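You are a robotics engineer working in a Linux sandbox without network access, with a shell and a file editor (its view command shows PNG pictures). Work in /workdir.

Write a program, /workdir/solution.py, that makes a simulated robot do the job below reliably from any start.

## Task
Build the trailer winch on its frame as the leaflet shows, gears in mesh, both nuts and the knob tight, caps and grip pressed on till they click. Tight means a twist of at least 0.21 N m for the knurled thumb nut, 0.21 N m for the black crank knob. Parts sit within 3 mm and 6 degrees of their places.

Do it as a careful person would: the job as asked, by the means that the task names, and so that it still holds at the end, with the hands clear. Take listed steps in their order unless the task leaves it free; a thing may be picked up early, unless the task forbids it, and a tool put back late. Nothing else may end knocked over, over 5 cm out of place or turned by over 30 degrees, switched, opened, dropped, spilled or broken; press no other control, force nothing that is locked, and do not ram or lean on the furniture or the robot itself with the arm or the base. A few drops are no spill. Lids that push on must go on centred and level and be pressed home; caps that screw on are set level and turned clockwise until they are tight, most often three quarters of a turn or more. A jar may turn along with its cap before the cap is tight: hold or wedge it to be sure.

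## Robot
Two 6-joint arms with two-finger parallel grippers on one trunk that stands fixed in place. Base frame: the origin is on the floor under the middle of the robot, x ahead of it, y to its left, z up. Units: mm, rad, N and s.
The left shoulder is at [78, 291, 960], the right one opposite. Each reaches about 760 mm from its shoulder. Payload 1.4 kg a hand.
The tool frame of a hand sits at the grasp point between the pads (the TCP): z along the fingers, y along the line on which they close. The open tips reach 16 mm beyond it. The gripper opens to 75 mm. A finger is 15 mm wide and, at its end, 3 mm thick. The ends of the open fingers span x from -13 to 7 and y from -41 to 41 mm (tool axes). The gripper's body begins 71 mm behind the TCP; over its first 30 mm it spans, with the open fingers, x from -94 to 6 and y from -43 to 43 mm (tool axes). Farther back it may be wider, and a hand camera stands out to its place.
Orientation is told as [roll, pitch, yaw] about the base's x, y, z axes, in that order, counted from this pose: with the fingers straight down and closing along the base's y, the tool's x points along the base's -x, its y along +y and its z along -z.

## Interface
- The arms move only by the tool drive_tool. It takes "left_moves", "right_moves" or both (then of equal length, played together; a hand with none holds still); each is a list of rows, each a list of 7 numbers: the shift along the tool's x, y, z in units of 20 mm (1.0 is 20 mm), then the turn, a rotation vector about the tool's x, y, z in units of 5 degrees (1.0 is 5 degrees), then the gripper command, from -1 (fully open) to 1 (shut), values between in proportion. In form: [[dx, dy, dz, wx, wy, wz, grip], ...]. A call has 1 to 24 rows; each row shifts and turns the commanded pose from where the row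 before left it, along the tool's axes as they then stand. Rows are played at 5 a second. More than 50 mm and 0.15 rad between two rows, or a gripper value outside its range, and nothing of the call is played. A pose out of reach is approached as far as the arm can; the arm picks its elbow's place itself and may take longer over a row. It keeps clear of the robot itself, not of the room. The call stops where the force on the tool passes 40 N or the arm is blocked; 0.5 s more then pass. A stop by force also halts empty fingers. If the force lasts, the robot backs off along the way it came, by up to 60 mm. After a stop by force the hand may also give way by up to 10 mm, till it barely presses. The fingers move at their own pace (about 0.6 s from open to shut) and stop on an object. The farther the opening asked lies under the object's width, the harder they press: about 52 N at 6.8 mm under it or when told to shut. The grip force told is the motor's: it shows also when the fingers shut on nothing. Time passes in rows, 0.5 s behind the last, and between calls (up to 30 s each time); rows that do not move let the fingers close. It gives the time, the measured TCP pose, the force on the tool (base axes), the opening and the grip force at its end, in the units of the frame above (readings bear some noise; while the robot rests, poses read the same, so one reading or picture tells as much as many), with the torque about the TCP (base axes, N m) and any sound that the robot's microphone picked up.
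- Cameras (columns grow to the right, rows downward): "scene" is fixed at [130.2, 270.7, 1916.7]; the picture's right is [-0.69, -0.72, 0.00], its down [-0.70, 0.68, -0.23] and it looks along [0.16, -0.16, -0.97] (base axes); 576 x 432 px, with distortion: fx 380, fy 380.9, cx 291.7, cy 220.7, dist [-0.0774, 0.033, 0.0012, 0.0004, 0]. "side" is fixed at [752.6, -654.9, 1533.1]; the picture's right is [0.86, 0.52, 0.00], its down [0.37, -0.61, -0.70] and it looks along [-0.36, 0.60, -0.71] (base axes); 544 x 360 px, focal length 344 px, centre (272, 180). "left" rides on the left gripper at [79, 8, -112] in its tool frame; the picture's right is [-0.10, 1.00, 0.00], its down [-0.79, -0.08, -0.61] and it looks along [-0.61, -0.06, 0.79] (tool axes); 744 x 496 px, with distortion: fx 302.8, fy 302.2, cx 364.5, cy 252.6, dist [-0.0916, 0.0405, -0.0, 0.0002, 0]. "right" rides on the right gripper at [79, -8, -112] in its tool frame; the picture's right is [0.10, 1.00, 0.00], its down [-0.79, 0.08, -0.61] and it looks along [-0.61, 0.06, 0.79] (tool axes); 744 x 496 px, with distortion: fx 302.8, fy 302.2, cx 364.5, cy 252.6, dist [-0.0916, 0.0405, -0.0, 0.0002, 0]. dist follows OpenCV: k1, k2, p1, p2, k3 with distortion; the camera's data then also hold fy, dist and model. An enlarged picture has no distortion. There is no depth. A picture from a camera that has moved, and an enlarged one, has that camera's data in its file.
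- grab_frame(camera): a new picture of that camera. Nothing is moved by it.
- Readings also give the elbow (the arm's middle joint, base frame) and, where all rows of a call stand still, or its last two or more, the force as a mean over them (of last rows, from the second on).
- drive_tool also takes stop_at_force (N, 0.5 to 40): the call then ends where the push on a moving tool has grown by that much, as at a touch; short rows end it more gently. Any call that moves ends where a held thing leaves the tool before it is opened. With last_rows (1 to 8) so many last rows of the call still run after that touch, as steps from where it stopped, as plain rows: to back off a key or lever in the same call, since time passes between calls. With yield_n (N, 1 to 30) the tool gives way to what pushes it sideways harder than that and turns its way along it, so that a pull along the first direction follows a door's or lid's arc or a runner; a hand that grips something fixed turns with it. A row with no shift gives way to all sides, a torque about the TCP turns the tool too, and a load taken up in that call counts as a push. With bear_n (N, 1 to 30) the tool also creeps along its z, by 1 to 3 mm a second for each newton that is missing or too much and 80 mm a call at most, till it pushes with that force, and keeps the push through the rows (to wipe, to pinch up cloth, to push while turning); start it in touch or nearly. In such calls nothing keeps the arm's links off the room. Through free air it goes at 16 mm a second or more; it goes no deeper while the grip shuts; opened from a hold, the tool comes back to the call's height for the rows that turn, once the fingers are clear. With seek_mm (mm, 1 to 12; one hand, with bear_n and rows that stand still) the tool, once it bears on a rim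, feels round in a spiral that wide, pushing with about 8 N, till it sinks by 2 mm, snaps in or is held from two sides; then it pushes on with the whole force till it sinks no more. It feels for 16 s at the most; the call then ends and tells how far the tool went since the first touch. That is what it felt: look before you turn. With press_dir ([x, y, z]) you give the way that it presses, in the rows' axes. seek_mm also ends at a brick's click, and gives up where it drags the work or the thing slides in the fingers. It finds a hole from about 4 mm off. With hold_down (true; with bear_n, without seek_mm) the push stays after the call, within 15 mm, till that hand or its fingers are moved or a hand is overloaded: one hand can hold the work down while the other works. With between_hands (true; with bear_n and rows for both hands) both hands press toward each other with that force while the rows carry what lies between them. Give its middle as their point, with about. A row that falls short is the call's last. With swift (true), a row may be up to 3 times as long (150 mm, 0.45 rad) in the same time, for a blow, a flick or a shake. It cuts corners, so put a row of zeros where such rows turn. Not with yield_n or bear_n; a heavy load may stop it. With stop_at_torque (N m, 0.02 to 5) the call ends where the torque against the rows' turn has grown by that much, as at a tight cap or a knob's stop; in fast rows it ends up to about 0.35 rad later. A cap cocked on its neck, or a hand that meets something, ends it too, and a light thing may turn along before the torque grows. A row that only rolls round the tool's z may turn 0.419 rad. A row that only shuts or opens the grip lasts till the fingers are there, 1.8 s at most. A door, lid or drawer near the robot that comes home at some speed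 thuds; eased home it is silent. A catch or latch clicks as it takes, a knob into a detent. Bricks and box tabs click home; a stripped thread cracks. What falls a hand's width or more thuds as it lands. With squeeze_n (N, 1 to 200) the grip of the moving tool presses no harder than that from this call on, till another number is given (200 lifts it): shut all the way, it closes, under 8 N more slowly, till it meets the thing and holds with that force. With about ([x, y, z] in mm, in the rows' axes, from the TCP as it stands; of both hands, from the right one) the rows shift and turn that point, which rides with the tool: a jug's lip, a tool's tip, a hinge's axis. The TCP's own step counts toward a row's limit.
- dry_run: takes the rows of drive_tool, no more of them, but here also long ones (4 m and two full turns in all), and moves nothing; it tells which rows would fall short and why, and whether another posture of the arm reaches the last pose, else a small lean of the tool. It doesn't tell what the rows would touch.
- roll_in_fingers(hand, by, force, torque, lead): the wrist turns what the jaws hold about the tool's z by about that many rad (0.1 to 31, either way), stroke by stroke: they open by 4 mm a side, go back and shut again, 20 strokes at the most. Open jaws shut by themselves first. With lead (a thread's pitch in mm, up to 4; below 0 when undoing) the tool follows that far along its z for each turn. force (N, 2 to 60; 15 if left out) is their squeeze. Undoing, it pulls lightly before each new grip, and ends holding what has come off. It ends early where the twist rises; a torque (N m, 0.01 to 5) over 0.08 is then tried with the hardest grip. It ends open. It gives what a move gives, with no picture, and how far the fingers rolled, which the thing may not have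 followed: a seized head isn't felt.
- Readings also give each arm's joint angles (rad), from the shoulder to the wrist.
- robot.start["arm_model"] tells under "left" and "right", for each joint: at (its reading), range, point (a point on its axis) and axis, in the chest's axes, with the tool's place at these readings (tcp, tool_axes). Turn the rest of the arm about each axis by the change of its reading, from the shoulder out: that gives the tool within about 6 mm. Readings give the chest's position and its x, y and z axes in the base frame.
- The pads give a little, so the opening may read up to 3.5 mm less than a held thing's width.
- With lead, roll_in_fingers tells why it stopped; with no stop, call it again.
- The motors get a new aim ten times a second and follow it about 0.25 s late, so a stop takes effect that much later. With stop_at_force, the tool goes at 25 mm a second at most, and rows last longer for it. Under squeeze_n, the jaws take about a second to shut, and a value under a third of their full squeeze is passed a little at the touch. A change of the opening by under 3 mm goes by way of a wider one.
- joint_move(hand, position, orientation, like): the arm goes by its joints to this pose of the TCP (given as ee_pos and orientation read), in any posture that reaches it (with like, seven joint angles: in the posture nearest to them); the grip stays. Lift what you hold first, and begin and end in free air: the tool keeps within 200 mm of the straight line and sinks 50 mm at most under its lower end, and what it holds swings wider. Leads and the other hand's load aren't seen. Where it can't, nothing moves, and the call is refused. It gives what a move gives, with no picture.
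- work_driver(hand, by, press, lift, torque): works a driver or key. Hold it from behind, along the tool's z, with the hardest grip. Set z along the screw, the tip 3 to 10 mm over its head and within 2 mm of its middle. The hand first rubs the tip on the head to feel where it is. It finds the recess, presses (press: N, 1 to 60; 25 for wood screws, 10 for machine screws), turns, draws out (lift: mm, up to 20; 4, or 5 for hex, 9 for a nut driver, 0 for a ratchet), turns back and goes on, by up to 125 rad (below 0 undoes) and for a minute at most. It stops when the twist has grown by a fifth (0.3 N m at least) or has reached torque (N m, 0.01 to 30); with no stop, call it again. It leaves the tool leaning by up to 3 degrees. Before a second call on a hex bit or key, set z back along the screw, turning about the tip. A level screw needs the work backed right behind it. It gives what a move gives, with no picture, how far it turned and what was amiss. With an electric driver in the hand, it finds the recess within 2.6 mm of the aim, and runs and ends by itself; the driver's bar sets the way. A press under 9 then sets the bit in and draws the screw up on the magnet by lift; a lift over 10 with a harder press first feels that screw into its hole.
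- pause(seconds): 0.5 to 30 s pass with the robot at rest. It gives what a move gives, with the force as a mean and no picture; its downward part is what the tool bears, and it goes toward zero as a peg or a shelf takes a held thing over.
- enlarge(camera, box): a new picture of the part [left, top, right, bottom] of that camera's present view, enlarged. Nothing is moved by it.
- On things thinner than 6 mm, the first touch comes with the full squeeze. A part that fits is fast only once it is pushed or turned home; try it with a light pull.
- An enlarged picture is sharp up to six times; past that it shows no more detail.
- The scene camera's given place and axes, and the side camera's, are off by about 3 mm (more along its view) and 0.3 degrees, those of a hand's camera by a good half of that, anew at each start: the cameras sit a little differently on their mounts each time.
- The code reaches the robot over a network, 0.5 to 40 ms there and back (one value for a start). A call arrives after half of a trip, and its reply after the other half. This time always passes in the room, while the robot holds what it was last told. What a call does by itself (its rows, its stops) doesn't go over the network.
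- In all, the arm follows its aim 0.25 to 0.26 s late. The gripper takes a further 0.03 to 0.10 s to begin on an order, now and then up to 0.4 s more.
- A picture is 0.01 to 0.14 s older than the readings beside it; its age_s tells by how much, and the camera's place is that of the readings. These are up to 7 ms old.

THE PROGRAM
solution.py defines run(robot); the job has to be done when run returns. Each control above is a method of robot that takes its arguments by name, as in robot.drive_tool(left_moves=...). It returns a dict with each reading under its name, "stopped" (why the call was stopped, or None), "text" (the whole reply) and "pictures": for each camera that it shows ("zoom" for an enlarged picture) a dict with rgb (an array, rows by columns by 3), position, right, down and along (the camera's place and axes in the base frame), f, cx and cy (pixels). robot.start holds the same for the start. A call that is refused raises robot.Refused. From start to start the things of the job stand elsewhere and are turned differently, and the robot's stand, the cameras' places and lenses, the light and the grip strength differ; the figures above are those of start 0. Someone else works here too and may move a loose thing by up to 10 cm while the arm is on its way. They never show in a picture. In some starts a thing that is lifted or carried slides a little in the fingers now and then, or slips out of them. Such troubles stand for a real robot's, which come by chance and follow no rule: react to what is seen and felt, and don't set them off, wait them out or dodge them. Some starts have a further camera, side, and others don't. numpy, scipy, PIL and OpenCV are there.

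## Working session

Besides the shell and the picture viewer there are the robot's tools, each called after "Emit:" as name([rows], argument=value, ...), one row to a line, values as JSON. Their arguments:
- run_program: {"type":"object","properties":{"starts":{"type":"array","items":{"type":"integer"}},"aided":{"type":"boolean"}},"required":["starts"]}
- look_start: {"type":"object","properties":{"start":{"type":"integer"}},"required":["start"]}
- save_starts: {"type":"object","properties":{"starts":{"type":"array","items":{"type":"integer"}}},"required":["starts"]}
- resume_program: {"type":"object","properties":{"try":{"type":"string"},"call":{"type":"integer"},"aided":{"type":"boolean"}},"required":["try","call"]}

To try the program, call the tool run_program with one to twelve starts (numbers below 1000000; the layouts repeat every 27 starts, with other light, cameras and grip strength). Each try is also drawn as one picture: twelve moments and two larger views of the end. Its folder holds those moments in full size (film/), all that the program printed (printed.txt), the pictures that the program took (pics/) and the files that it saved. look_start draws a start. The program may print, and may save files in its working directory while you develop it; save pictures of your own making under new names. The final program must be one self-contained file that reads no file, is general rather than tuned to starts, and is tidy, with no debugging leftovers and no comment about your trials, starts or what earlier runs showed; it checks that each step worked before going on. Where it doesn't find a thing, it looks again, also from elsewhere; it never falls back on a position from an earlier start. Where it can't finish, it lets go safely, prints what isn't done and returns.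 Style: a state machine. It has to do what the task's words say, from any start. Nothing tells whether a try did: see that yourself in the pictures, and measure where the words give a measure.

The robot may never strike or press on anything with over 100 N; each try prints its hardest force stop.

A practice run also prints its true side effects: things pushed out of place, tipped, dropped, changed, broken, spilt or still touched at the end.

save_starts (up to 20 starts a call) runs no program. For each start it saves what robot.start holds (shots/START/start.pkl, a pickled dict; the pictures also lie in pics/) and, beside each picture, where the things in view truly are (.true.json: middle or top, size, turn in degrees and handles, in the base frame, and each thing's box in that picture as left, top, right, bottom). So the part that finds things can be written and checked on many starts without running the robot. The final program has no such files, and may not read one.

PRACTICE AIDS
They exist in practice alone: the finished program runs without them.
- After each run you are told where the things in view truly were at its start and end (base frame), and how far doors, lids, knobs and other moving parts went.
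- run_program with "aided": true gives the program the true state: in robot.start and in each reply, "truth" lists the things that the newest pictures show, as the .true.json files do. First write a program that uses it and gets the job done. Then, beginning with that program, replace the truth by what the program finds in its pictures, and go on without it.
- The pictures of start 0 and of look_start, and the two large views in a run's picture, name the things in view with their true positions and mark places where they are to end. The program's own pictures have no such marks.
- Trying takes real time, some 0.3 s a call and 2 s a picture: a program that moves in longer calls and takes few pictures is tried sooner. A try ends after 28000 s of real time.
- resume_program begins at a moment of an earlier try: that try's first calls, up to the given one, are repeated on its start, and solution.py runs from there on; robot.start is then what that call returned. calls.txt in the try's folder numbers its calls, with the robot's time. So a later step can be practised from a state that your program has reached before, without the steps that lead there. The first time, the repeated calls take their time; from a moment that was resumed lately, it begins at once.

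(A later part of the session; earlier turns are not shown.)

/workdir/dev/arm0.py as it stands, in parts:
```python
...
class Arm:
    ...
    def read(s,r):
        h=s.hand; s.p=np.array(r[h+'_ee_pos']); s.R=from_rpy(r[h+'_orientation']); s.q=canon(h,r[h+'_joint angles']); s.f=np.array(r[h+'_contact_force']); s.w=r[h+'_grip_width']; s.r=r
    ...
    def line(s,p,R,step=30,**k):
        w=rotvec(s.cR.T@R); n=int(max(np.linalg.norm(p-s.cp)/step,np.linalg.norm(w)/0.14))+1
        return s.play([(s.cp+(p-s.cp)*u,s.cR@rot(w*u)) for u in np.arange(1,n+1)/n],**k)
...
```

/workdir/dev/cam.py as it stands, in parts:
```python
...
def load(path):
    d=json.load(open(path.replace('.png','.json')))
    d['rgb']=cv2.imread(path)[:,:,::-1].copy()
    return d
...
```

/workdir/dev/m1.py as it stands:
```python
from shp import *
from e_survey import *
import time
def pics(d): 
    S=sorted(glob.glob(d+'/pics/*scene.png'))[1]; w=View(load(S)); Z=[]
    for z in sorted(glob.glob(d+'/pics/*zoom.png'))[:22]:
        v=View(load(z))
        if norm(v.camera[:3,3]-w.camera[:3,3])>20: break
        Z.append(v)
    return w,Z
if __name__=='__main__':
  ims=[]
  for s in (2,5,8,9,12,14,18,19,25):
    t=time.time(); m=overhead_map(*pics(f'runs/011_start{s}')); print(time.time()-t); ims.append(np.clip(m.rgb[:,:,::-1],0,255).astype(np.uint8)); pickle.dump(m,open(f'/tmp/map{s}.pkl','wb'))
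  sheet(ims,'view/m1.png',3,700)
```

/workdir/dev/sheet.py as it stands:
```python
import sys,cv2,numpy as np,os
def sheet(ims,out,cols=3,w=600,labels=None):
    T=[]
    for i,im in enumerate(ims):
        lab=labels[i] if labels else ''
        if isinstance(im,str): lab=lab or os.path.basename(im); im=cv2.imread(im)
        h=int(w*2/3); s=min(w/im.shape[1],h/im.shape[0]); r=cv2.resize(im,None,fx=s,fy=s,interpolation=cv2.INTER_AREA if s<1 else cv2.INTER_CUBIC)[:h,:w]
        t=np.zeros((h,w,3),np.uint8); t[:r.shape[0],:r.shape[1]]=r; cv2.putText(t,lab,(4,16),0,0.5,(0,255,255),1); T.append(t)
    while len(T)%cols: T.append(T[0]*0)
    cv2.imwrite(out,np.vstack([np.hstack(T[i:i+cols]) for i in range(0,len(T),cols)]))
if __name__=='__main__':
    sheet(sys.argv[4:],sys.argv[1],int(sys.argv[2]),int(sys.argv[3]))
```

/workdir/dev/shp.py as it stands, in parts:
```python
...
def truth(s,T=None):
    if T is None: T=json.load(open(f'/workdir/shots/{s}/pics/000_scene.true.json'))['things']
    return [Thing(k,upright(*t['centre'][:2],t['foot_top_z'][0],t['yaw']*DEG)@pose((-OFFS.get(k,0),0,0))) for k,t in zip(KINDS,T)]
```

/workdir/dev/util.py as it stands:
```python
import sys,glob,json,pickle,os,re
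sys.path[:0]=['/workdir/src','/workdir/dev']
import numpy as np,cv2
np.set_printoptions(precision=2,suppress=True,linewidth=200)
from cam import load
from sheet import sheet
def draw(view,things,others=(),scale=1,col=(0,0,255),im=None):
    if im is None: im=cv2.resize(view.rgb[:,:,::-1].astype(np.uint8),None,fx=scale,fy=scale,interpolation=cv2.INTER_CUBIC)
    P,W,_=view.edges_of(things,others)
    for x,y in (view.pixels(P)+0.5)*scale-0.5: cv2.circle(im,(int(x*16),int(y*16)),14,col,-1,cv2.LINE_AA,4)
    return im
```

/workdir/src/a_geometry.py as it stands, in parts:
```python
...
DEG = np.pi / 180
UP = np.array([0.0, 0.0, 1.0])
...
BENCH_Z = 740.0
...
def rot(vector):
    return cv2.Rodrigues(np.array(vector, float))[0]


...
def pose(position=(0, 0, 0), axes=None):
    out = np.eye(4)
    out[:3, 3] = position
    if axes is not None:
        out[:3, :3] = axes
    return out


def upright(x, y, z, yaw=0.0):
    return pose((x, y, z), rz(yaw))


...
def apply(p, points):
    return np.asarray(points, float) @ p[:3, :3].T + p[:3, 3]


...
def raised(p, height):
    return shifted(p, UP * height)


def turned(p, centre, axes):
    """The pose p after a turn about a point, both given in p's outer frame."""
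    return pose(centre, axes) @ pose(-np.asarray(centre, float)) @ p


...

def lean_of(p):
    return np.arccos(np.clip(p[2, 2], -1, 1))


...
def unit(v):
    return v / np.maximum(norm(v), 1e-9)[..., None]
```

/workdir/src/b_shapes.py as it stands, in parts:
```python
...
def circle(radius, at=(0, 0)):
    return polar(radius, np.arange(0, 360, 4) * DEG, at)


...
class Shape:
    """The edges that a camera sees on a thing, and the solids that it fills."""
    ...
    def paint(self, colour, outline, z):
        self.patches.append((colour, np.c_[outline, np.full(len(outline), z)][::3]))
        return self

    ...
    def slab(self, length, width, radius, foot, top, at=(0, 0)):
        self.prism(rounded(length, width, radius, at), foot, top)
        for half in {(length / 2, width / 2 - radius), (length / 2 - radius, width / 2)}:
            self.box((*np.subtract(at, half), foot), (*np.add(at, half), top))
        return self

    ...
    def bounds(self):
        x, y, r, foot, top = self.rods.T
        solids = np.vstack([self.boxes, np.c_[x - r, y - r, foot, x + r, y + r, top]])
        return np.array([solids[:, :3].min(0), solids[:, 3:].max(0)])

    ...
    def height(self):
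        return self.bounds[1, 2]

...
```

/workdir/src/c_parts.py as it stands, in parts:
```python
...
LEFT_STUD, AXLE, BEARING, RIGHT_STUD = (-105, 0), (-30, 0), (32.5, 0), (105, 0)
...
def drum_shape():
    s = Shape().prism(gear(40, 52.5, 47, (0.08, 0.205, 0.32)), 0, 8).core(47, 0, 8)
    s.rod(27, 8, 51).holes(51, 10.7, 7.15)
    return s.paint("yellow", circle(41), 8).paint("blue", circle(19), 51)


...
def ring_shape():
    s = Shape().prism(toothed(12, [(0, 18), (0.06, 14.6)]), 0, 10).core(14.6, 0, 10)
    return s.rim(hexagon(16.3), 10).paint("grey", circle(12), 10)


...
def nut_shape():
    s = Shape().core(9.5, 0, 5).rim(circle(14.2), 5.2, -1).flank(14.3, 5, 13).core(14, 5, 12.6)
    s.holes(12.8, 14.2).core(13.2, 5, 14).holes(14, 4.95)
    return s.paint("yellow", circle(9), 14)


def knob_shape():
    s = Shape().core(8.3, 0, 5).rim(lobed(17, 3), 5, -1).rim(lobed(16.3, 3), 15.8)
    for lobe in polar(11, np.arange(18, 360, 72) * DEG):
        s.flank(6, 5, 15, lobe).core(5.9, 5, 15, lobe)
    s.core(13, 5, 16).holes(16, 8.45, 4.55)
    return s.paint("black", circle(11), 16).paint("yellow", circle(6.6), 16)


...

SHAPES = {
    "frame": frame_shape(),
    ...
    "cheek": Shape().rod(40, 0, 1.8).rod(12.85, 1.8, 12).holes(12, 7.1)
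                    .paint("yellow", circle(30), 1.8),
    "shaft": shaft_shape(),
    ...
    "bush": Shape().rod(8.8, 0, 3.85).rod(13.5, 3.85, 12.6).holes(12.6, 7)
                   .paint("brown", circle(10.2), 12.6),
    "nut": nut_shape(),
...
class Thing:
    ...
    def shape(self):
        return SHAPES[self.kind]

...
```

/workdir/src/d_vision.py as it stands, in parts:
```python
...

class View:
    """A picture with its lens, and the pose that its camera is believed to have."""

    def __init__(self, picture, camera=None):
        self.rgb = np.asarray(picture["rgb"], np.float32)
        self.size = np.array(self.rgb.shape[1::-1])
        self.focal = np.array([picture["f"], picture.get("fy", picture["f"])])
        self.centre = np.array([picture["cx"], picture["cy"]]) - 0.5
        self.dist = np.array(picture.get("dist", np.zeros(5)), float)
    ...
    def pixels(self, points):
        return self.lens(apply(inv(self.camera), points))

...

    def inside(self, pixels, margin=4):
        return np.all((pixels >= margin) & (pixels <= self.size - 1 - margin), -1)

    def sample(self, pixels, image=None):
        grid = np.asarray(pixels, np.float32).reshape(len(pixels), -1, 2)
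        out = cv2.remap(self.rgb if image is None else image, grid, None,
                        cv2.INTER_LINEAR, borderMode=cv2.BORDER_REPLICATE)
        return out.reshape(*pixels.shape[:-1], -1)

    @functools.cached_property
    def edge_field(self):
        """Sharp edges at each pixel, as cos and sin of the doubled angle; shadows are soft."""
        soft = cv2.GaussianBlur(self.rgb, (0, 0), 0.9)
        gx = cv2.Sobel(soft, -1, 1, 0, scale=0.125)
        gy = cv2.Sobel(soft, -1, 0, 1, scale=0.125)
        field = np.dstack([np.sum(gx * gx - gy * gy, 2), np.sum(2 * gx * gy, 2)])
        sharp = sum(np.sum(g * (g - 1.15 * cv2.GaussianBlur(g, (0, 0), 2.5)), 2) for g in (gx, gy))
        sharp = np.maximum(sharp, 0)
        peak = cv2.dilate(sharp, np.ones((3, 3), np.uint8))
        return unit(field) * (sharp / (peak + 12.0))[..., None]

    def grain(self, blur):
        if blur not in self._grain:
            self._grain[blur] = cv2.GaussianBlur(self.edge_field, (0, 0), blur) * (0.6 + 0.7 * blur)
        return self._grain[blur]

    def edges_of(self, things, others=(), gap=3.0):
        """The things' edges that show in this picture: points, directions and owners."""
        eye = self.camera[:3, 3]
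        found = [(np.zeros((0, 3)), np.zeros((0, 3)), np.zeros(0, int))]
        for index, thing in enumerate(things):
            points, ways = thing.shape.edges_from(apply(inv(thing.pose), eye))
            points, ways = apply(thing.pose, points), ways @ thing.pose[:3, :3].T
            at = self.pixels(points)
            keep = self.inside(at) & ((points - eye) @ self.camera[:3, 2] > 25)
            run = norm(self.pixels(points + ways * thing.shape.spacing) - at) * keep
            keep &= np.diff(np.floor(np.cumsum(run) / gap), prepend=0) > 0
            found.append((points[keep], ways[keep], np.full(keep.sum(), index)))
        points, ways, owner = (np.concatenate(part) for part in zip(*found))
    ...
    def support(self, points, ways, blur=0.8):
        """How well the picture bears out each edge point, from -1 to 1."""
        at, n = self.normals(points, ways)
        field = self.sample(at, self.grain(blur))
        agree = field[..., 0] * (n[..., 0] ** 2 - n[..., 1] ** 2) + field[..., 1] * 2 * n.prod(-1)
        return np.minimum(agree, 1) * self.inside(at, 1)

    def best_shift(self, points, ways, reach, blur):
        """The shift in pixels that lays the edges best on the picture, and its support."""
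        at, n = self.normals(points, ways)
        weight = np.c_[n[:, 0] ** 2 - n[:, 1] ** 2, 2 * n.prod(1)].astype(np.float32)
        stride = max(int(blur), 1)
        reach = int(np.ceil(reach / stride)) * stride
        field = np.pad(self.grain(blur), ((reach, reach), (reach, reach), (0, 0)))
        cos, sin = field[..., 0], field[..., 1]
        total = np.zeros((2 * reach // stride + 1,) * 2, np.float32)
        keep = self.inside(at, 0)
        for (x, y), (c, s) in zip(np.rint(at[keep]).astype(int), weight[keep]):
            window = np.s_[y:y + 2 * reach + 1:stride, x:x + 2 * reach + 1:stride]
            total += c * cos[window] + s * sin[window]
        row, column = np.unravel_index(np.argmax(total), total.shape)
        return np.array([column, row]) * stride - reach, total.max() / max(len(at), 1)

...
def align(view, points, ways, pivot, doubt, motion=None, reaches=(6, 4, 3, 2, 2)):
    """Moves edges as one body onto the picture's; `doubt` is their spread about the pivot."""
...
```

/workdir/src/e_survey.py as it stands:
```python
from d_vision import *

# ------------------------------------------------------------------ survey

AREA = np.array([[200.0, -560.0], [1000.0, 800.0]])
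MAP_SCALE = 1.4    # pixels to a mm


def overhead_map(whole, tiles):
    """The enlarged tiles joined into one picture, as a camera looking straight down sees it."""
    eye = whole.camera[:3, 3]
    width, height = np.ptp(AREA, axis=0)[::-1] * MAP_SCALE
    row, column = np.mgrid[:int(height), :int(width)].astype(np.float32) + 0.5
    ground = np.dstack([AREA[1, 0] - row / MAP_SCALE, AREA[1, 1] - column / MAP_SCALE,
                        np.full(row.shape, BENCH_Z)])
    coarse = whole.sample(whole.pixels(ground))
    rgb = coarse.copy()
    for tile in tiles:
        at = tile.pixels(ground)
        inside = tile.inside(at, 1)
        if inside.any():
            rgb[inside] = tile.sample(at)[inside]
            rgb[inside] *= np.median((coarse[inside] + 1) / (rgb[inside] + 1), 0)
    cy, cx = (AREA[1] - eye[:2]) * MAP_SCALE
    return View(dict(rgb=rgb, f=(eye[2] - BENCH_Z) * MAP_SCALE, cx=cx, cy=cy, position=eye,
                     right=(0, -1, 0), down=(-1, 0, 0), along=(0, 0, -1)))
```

```bash
cd /workdir && python3 - <<'E'
s=open('src/c_parts.py').read()
s=s.replace('.paint("grey", circle(12), 10)','.paint("black", circle(12), 10)').replace('"grey"','"white"').replace('.paint("brown", circle(10.2)','.paint("bronze", circle(10.2)').replace('"brown"','"wood"')
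s=s.replace('"yellow", circle(41)','"brass", circle(41)').replace('"yellow", circle(30)','"brass", circle(30)').replace('"yellow", circle(9)','"brass", circle(9)').replace('"yellow", circle(6.6)','"brass", circle(6.6)')
s=s.replace('''Shape(1.0).slab(50, 50, 0, 0, 20).paint("wood", circle(20), 20),
}
''','''Shape(1.0).slab(50, 50, 0, 0, 20).paint("wood", circle(20), 20),
    "leaflet": leaflet_shape(),
}
# The turn after which a thing looks the same again; the others are round.
PERIODS = {kind: degrees * DEG for kind, degrees in dict(
    frame=360, drum=9, shaft=180, ring=60, pawl=360, plate=360, crank=360, knob=72,
    stand=180, rack=180, block=90).items()}
''')
s=s.replace('SHAPES = {','''def leaflet_shape():
    s = Shape()
    for z in range(0, 300, 30):
        s.box((-220, 0.3 * z - 2, z), (220, 200, z + 30))
    return s


SHAPES = {''')
open('src/c_parts.py','w').write(s)
s=open('src/d_vision.py').read()
s=s.replace('''class View:''','''# Ranges of log(red / green), log(green / blue) and log(brightness), less the bench's.
GLARE = ((0.02, 0.22), (-0.13, 0.45), (0.55, 3))
COLOURS = {
    "bench": [((-0.04, 0.035), (-0.055, 0.035), (-3, 0.3))],
    "white": [((0.03, 0.14), (-0.18, 0.03), (0.1, 3))],
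    "black": [((0.08, 0.22), (-0.38, -0.08), (-3, 0.1))],
    "red": [((0.45, 1.3), (-0.2, 0.05), (-3, 3))],
    "blue": [((-0.5, 0.0), (-0.9, -0.3), (-3, 3))],
    "yellow": [((0.1, 0.33), (0.45, 1.1), (-3, 3))],
    "wood": [((0.2, 0.33), (0.12, 0.26), (-3, 3))],
    "brass": [((0.05, 0.31), (0.24, 0.55), (-3, 3)), GLARE],
    "bronze": [((0.25, 0.55), (0.08, 0.45), (-3, 3)), GLARE],
}


class View:''')
s=s.replace('''    @functools.cached_property
    def edge_field''','''    @functools.cached_property
    def tones(self):
        red, green, blue = np.log(cv2.blur(self.rgb, (3, 3)) + 8).transpose(2, 0, 1)
        tones = np.dstack([red - green, green - blue, (red + green + blue) / 3])
        few = tones[::4, ::4].reshape(-1, 3)
        bench = (few[:, 0] < 0.02) & (few[:, 1] > 0.02) & (few[:, 1] - few[:, 0] > 0.1)
        return tones - np.median(few[bench] if bench.any() else few, 0)

    @staticmethod
    def likeness(tones, colour):
        """How much these tones are of that colour, from 0 to 1."""
        boxes = np.array(COLOURS[colour], np.float32).transpose(0, 2, 1)
        beyond = [np.maximum(low - tones, tones - high).max(-1) for low, high in boxes]
        return np.clip(1 - np.min(beyond, 0) / 0.03, 0, 1)

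    def colour_match(self, thing):
        return np.mean([
            self.likeness(self.sample(self.pixels(apply(thing.pose, points)), self.tones),
                          colour).mean() for colour, points in thing.shape.patches] or [1])

    @functools.cached_property
    def edge_field''')
open('src/d_vision.py','w').write(s)
s=open('src/e_survey.py').read()
s=s.replace('''MAP_SCALE = 1.4    # pixels to a mm
''','''MAP_SCALE = 1.4    # pixels to a mm
# A round mark on each kind of thing: its middle, the radii of its edges, a colour and its radius.
MARKS = {
    "frame": ((*BEARING, 0), [7.25], "white", 45),
    "plate": ((*BEARING, 4), [9.85], "white", 17),
    "drum": ((0, 0, 51), [10.7, 27], "blue", 19),
    "cheek": ((0, 0, 2), [40], "brass", 30),
    "block": ((0, 0, 20), [], "wood", 21),
    "crank": ((0, 0, 10), [5.5], "white", 9),
    "washer": ((0, 0, 2.5), [7.15, 16], "white", 11.5),
    "knob": ((0, 0, 16), [4.5, 8.45], "black", 11.5),
    "pawl": ((0, 0, 10), [4.55, 9], "red", 6.8),
    "nut": ((0, 0, 14), [4.95, 14.2], "brass", 9),
    "bush": ((0, 0, 12.6), [7, 13.5], "bronze", 10.2),
    "tube": ((0, 0, 70), [4.6, 9.5], "white", 7),
    "ring": ((0, 0, 10), [8.5], "black", 12),
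    "blue cap": ((0, 0, 13), [11], "blue", 6),
    "yellow cap": ((0, 0, 11), [8], "yellow", 4),
    "grip": ((0, 0, 60), [12.4], "black", 8),
}
SURVEY_DOUBT = np.diag(np.array([1.5, 1.5, 0.3, 0.002, 0.002, 0.02]) ** 2)
''')
s+='''

def mark_strength(view, kind):
    """How much each pixel of the map looks like the middle of that kind's mark."""
    (_, _, z), radii, colour, colour_radius = MARKS[kind]
    scale = view.focal[0] / (view.camera[2, 3] - BENCH_Z - z)
    half = int(max(*radii, colour_radius, 0) * scale) + 3
    y, x = np.mgrid[-half:half + 1, -half:half + 1]

    def ring(radius):
        weight = np.exp(-(np.hypot(x, y) - radius * scale) ** 2)
        return weight / weight.sum()

    strength = 0.1
    if radii:
        rings, angle = np.mean([ring(r) for r in radii], 0), 2 * np.arctan2(y, x)
        strength += sum(cv2.filter2D(view.grain(0.8)[..., i], -1, rings * wave(angle))
                        for i, wave in enumerate((np.cos, np.sin)))
    tint = cv2.filter2D(view.likeness(view.tones, colour), -1, ring(colour_radius))
    return strength * (0.2 + tint ** 2)


def best_yaw(view, thing, centre, others=(), yaws=None):
    """The thing's pose after that turn about an upright through `centre` which fits best."""
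    if yaws is None:
        period = PERIODS.get(thing.kind, 0.01)
        yaws = np.arange(0, period, 1.5 / np.ptp(thing.shape.bounds[:, 0]))
    poses = [turned(thing.pose, centre, rot(thing.pose[:3, 2] * yaw)) for yaw in yaws]
    return max(poses, key=lambda p: view.backing(Thing(thing.kind, p), others, 1.3))


def find(view, kind, free, foot=BENCH_Z, count=1):
    """The things of that kind on the free part of the map, best first."""
    mark = np.array(MARKS[kind][0], float)
    strength = mark_strength(view, kind) * free
    found, best = [], strength.max()
    while len(found) < count + 3 and strength.max() > 0.5 * best:
        row, column = np.unravel_index(np.argmax(strength), strength.shape)
        cv2.circle(strength, (column, row), int(12 * MAP_SCALE), 0, -1)
        centre = view.ground((column, row), foot + mark[2])
        thing = Thing(kind, pose(centre - mark), SURVEY_DOUBT)
        thing.pose = best_yaw(view, thing, centre)
        fit = align(view, *view.edges_of([thing], gap=1.5)[:2], thing.pose,
                    (2, 2, 0.01, 1e-4, 1e-4, 0.1), reaches=(4, 3, 2))
        thing.pose = fit.motion @ thing.pose
        found.append((fit.support * (0.3 + 0.7 * view.colour_match(thing)), thing))
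    found.sort(key=lambda f: -f[0])
    note("find", kind, np.round([f[0] for f in found], 2))
    return [thing for merit, thing in found[:count] if merit > 0.2]


def cover(view, free, thing):
    """Takes what the thing hides off the free part of the map."""
    for x, y, radius, foot, top in thing.shape.rods:
        rim = circle(radius + 1, (x, y))
        corners = [(*p, z) for p in rim[::4] for z in (foot, top)]
        cv2.fillConvexPoly(free, hull_of(view, thing, corners), 0)
    for box in thing.shape.boxes:
        corners = list(itertools.product(*box.reshape(2, 3).T))
        cv2.fillConvexPoly(free, hull_of(view, thing, corners), 0)


def hull_of(view, thing, corners):
    return cv2.convexHull(np.rint(view.pixels(apply(thing.pose, corners))).astype(np.int32))


def outlines(mask, width):
    """The outlines of the mask's patches that are wider than that, the largest first."""
    kernel = cv2.getStructuringElement(cv2.MORPH_ELLIPSE, (int(width * MAP_SCALE) | 1,) * 2)
    mask = cv2.morphologyEx(mask.astype(np.uint8), cv2.MORPH_OPEN, kernel)
    found, _ = cv2.findContours(mask, cv2.RETR_EXTERNAL, cv2.CHAIN_APPROX_NONE)
    return sorted(found, key=cv2.contourArea, reverse=True)


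def find_bench(view):
    """The bench's top on the map, less the leaflet; its corners; and the leaflet."""
    green = view.likeness(view.tones, "bench") > 0.5
    rim = cv2.convexHull(outlines(green, 8)[0])
    free = cv2.fillConvexPoly(np.zeros(green.shape, np.uint8), rim, 1)
    sheet = max(outlines(free & ~green, 30)[:2], key=lambda o: -o[:, 0, 1].mean())
    cv2.fillPoly(free, [sheet], 0)
    points = view.ground(sheet[:, 0], BENCH_Z)
    chords = [(a, b) for a, b in zip(points[::10], np.roll(points, -300, 0)[::10])
              if unit(b - a)[1] < -0.8]
    on_line = max((np.abs((points - a) @ unit(np.cross(UP, b - a))) < 2 for a, b in chords),
                  key=np.sum)
    foot = points[on_line]
    left, right = foot[np.argmax(foot[:, 1])], foot[np.argmin(foot[:, 1])]
    leaflet = Thing("leaflet", upright(*(left + right) / 2, bearing(right - left)))
    corners = view.ground(cv2.boxPoints(cv2.minAreaRect(rim)), BENCH_Z)[:, :2]
    return free, corners, leaflet
'''
open('src/e_survey.py','w').write(s)
s=open('src/d_vision.py').read()
s=s.replace('''    def inside(self''','''    def ground(self, pixels, z):
        """Where the rays through these pixels of an undistorted picture reach that height."""
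        xy = (np.asarray(pixels, float) - self.centre) / self.focal
        rays = np.concatenate([xy, np.ones_like(xy[..., :1])], -1) @ self.camera[:3, :3].T
        return self.camera[:3, 3] + rays * (z - self.camera[2, 3]) / rays[..., 2:]

    def inside(self''')
s=s.replace('''    def best_shift(''','''    def backing(self, thing, others=(), blur=0.8):
        points, ways, _ = self.edges_of([thing], others)
        return self.support(points, ways, blur).mean() if len(points) > 8 else 0.0

    def best_shift(''')
open('src/d_vision.py','w').write(s)
s=open('src/a_geometry.py').read()
s=s.replace('''def lean_of''','''def bearing(v):
    return np.arctan2(v[1], v[0])


def lean_of''')
s+='''

def note(*what):  # DEV
    print(*what)  # DEV
'''
open('src/a_geometry.py','w').write(s)
E
cat > dev/m3.py <<'E'
from m1 import *
import e_survey
ims=[]
for s in map(int,sys.argv[1:]):
    m=pickle.load(open(f'/tmp/map{s}.pkl','rb')); t0=time.time(); L=[]; e_survey.note=lambda *a:L.append(f'{a[1]} {a[2][:3]}')
    free,corners,leaf=find_bench(m); T=[leaf]
    for k in MARKS:
        for t in find(m,k,free,740+dict(frame=23,plate=14,washer=19).get(k,0),1+(k in('washer','nut','tube'))): T.append(t); cover(m,free,t)
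    G=truth(s); E=np.array([min((t.at-g.at for t in T if t.kind==g.kind),key=norm,default=np.ones(3)*999)[:2] for g in G if g.kind!='shaft'])
    print(s,len(T),round(time.time()-t0),np.median(E,0),abs(E-np.median(E,0)).max(0),*L)
    T.append(Thing('rack',raised(T[2].pose,-14))); im=draw(m,T[1:]); cv2.line(im,*np.int32(m.pixels(apply(leaf.pose,[[-210,0,0],[210,0,0]]))),(255,0,0),3); cv2.line(im,*np.int32(m.pixels(apply(leaf.pose,[[-210,85,284],[210,85,284]]))),(255,0,0),3); ims.append(im)
    pickle.dump((T,corners),open(f'/tmp/world{s}.pkl','wb'))
sheet(ims[:4],'view/m3.png',2,950)
E
python3 dev/m3.py 2 5 18 19 8 9 12 14 25
```

```text
2 20 17 [-6.28  3.89] [1.61 1.26] frame [0.63 0.52 0.04] plate [0.66] drum [0.49] cheek [0.54] block [0.55 0.09 0.07] crank [0.57 0.1  0.08] washer [0.64 0.63] knob [0.51 0.15] pawl [0.58] nut [0.57 0.56] bush [0.58] tube [0.52 0.49] ring [0.37] blue cap [0.65] yellow cap [0.58] grip [0.4  0.13]
5 20 15 [-13.17   2.29] [1.03 1.84] frame [0.58 0.49 0.06] plate [0.58] drum [0.29] cheek [0.55] block [0.52 0.24 0.11] crank [0.58 0.09 0.07] washer [0.6 0.6] knob [0.46] pawl [0.68] nut [0.53 0.47] bush [0.59] tube [0.51 0.5 ] ring [0.36 0.1 ] blue cap [0.64] yellow cap [0.63] grip [0.35 0.11]
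18 19 18 [-2.   2.6] [1001.   996.4] frame [0.54 0.45 0.06] plate [0.63] drum [0.46] cheek [0.57] block [0.49 0.2  0.05] crank [0.08 0.07 0.02] washer [0.65 0.64] knob [0.46 0.16] pawl [0.71] nut [0.6  0.53] bush [0.54] tube [0.5  0.44] ring [0.36] blue cap [0.59] yellow cap [0.65] grip [0.33]
19 19 18 [-4.76  4.38] [1003.76  994.62] frame [0.49 0.4  0.05] plate [0.64] drum [0.45] cheek [0.5] block [0.39 0.27 0.12] crank [0.09 0.06 0.03] washer [0.6  0.6  0.21] knob [0.53 0.16] pawl [0.54] nut [0.55 0.54 0.25] bush [0.59 0.22] tube [0.48 0.48 0.16] ring [0.37] blue cap [0.62] yellow cap [0.57] grip [0.36 0.11]
8 19 19 [-2.04 -6.69] [1001.04 1005.69] frame [0.55 0.46 0.05] plate [0.6] drum [0.37] cheek [0.51] block [0.5  0.14 0.06] crank [0.12 0.06 0.06] washer [0.64 0.63 0.37] knob [0.49 0.15] pawl [0.67] nut [0.56 0.55 0.39] bush [0.59] tube [0.51 0.51 0.1 ] ring [0.34 0.09] blue cap [0.6] yellow cap [0.63] grip [0.31]
9 20 18 [ 2.32 -1.39] [1.68 1.82] frame [0.58 0.48 0.06] plate [0.62] drum [0.38] cheek [0.56] block [0.54 0.15 0.11] crank [0.64 0.1  0.07] washer [0.65 0.64] knob [0.44 0.15] pawl [0.62] nut [0.56 0.53] bush [0.54] tube [0.49 0.49] ring [0.34 0.08] blue cap [0.63] yellow cap [0.63] grip [0.37 0.11]
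12 20 19 [ 0.6  -2.91] [298.75 190.47] frame [0.57 0.48 0.06] plate [0.65] drum [0.37] cheek [0.5] block [0.55 0.19 0.05] crank [0.65 0.09 0.07] washer [0.67 0.67] knob [0.41 0.14] pawl [0.67] nut [0.58 0.57 0.55] bush [0.38 0.15] tube [0.51 0.5 ] ring [0.31 0.09] blue cap [0.65] yellow cap [0.66] grip [0.47 0.13]
14 20 16 [ 4.24 12.16] [3.38 2.01] frame [0.61 0.52 0.05] plate [0.61] drum [0.36] cheek [0.56] block [0.49 0.08 0.07] crank [0.6  0.08 0.06] washer [0.64 0.64] knob [0.43 0.13] pawl [0.59] nut [0.56 0.54 0.54] bush [0.55] tube [0.48 0.46] ring [0.34 0.09] blue cap [0.62] yellow cap [0.64] grip [0.3]
25 20 18 [3.86 2.85] [1.51 2.02] frame [0.53 0.44 0.06] plate [0.67] drum [0.41] cheek [0.54] block [0.47 0.1  0.06] crank [0.62 0.08 0.06] washer [0.65 0.65] knob [0.46 0.19] pawl [0.65] nut [0.55 0.5 ] bush [0.58] tube [0.5  0.47] ring [0.29] blue cap [0.61] yellow cap [0.63] grip [0.28]
```

View /workdir/view/m3.png

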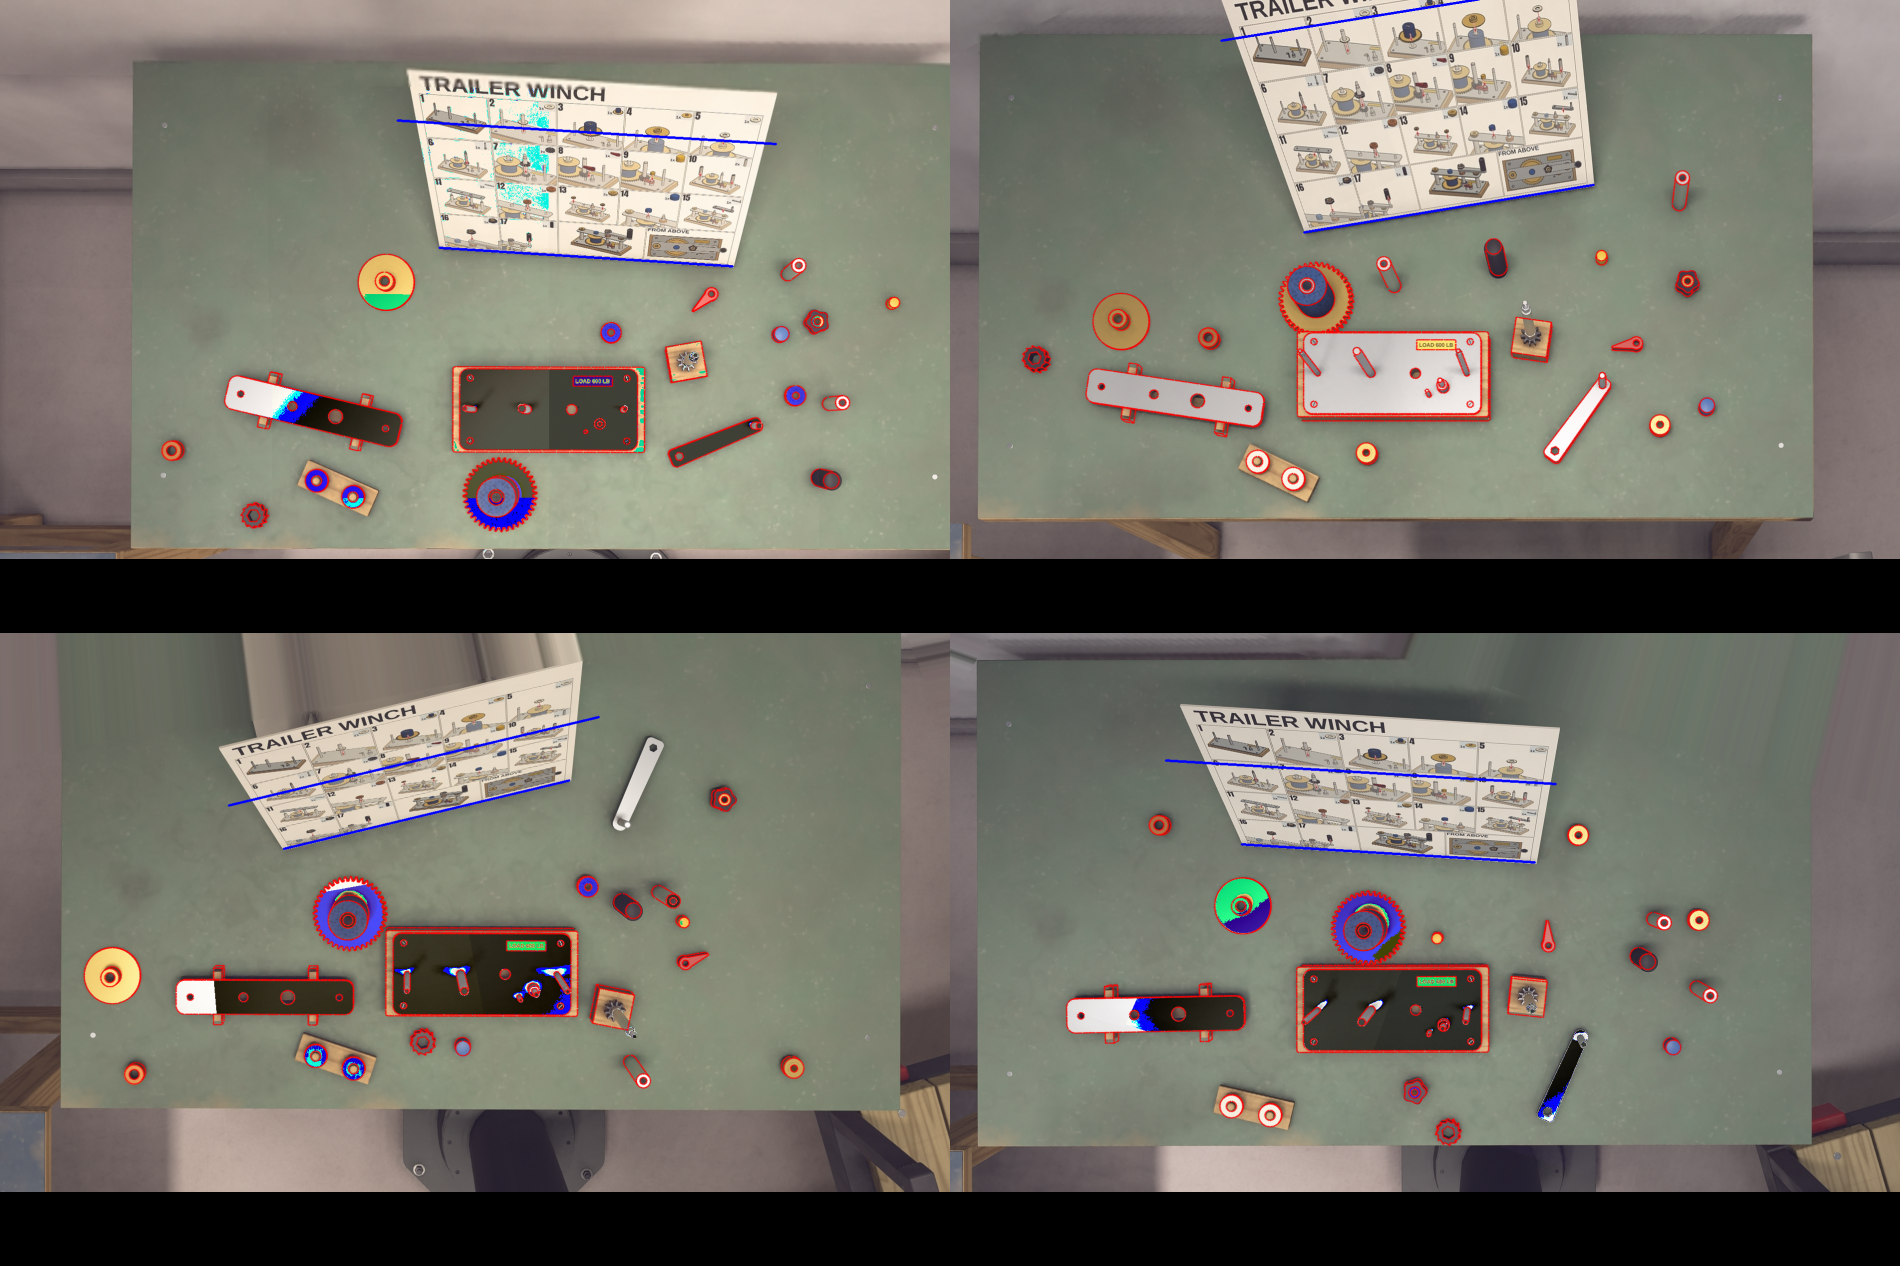

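```bash
cd /workdir && sed -i 's/view.rgb\[:,:,::-1\].astype/np.clip(view.rgb[:,:,::-1],0,255).astype/' dev/util.py && cat > /tmp/x.py <<'E'
import sys; sys.path.insert(0,'/workdir/dev')
from m1 import *
for s in (8,18,19):
    m=pickle.load(open(f'/tmp/map{s}.pkl','rb')); t=truth(s)[11]; P,W,_=m.edges_of([t],gap=1.5); sh,sup=m.best_shift(P,W,20,1.0); st=mark_strength(m,'crank')
    c=np.rint(m.pixels(t.at+[0,0,10])+sh).astype(int); print(st[c[1]-3:c[1]+4,c[0]-3:c[0]+4].max())
    T,_=pickle.load(open(f'/tmp/world{s}.pkl','rb')); free,_,_=find_bench(m)
    for t in T[1:6]: cover(m,free,t)
    st*=free
    for i in range(7): r,k=np.unravel_index(np.argmax(st),st.shape); print('   ',st[r,k].round(2),m.ground((k,r),750)[:2],end=''); cv2.circle(st,(k,r),16,0,-1)
E
python3 /tmp/x.py
```

```text
0.7683332
    0.83 [377.95  30.89]    0.81 [ 482.79 -205.  ]    0.8 [318.44 338.33]    0.8 [337.57 391.46]    0.77 [618.09  83.31]    0.66 [334.03 145.65]    0.33 [629.42 -31.45]0.76870453
    0.82 [ 618.61 -160.19]    0.81 [ 363.53 -117.67]    0.79 [396.83 347.85]    0.78 [379.11 292.58]    0.77 [ 835.42 -131.84]    0.52 [730.56 -86.5 ]    0.16 [747.56 -87.21]0.7367301
    0.83 [ 586.13 -219.56]    0.8 [ 482.76 -285.41]    0.78 [312.13 340.49]    0.77 [324.16 395.01]    0.74 [317.79 -54.59]    0.56 [ 421.87 -101.32]    0.18 [411.25 -94.95]
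```

```bash
cd /workdir && python3 - <<'E'
s=open('src/e_survey.py').read()
cr='''    "crank": ((0, 0, 10), [5.5], "white", 9),\n'''; bu='''    "bush": ((0, 0, 12.6), [7, 13.5], "bronze", 10.2),\n'''
s=s.replace(cr,'').replace(bu,'').replace('    "nut": ((',bu+'    "nut": ((').replace('    "ring": ((',cr+'    "ring": ((')
open('src/e_survey.py','w').write(s)
s=open('src/c_parts.py').read().replace("0.3 * z - 2, z), (220, 200","0.45 * z - 2, z), (220, 250"); open('src/c_parts.py','w').write(s)
E
python3 dev/m3.py 2 5 18 19 8 9 12 14 25 | sed -E 's/frame.*pawl \[[^]]*\]//'
```

```text
2 20 18 [-6.28  3.89] [1.61 1.26]  bush [0.58 0.54 0.49] nut [0.57 0.56 0.29] tube [0.52 0.49 0.25] crank [0.57 0.43] ring [0.37] blue cap [0.65] yellow cap [0.58] grip [0.4  0.13]
5 20 16 [-13.17   2.29] [1.03 1.84]  bush [0.59 0.26] nut [0.53 0.47 0.3 ] tube [0.51 0.5 ] crank [0.58 0.32] ring [0.36 0.1 ] blue cap [0.64] yellow cap [0.63] grip [0.35 0.11]
18 20 20 [-2.    2.16] [1.88 1.78]  bush [0.54 0.47] nut [0.6  0.53] tube [0.5  0.44] crank [0.62 0.4 ] ring [0.36] blue cap [0.59] yellow cap [0.65] grip [0.33]
19 20 19 [-5.02  4.38] [1.55 1.91]  bush [0.59 0.22] nut [0.55 0.54 0.25] tube [0.48 0.48 0.16] crank [0.57 0.31] ring [0.37] blue cap [0.62] yellow cap [0.57] grip [0.36 0.11]
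8 20 20 [-2.48 -6.69] [1.64 1.98]  bush [0.59 0.47] nut [0.56 0.55] tube [0.51 0.51 0.1 ] crank [0.61] ring [0.34 0.09] blue cap [0.6] yellow cap [0.63] grip [0.31]
9 20 22 [ 2.32 -1.39] [1.68 1.82]  bush [0.54 0.47 0.38] nut [0.56 0.53] tube [0.49 0.49 0.08] crank [0.64] ring [0.34 0.08] blue cap [0.63] yellow cap [0.63] grip [0.37 0.11]
12 20 22 [ 0.6  -2.25] [0.94 2.71]  bush [0.63 0.47 0.38] nut [0.57 0.55] tube [0.51 0.5  0.06] crank [0.65 0.44] ring [0.31 0.09] blue cap [0.65] yellow cap [0.66] grip [0.47 0.13]
14 20 18 [ 4.24 12.16] [3.38 2.01]  bush [0.55 0.43 0.4 ] nut [0.56 0.54] tube [0.48 0.46 0.05] crank [0.6] ring [0.34 0.09] blue cap [0.62] yellow cap [0.64] grip [0.3]
25 20 21 [3.86 2.85] [1.51 2.02]  bush [0.58 0.38 0.3 ] nut [0.55 0.5  0.34] tube [0.5  0.47 0.09] crank [0.62] ring [0.29] blue cap [0.61] yellow cap [0.63] grip [0.28]
```

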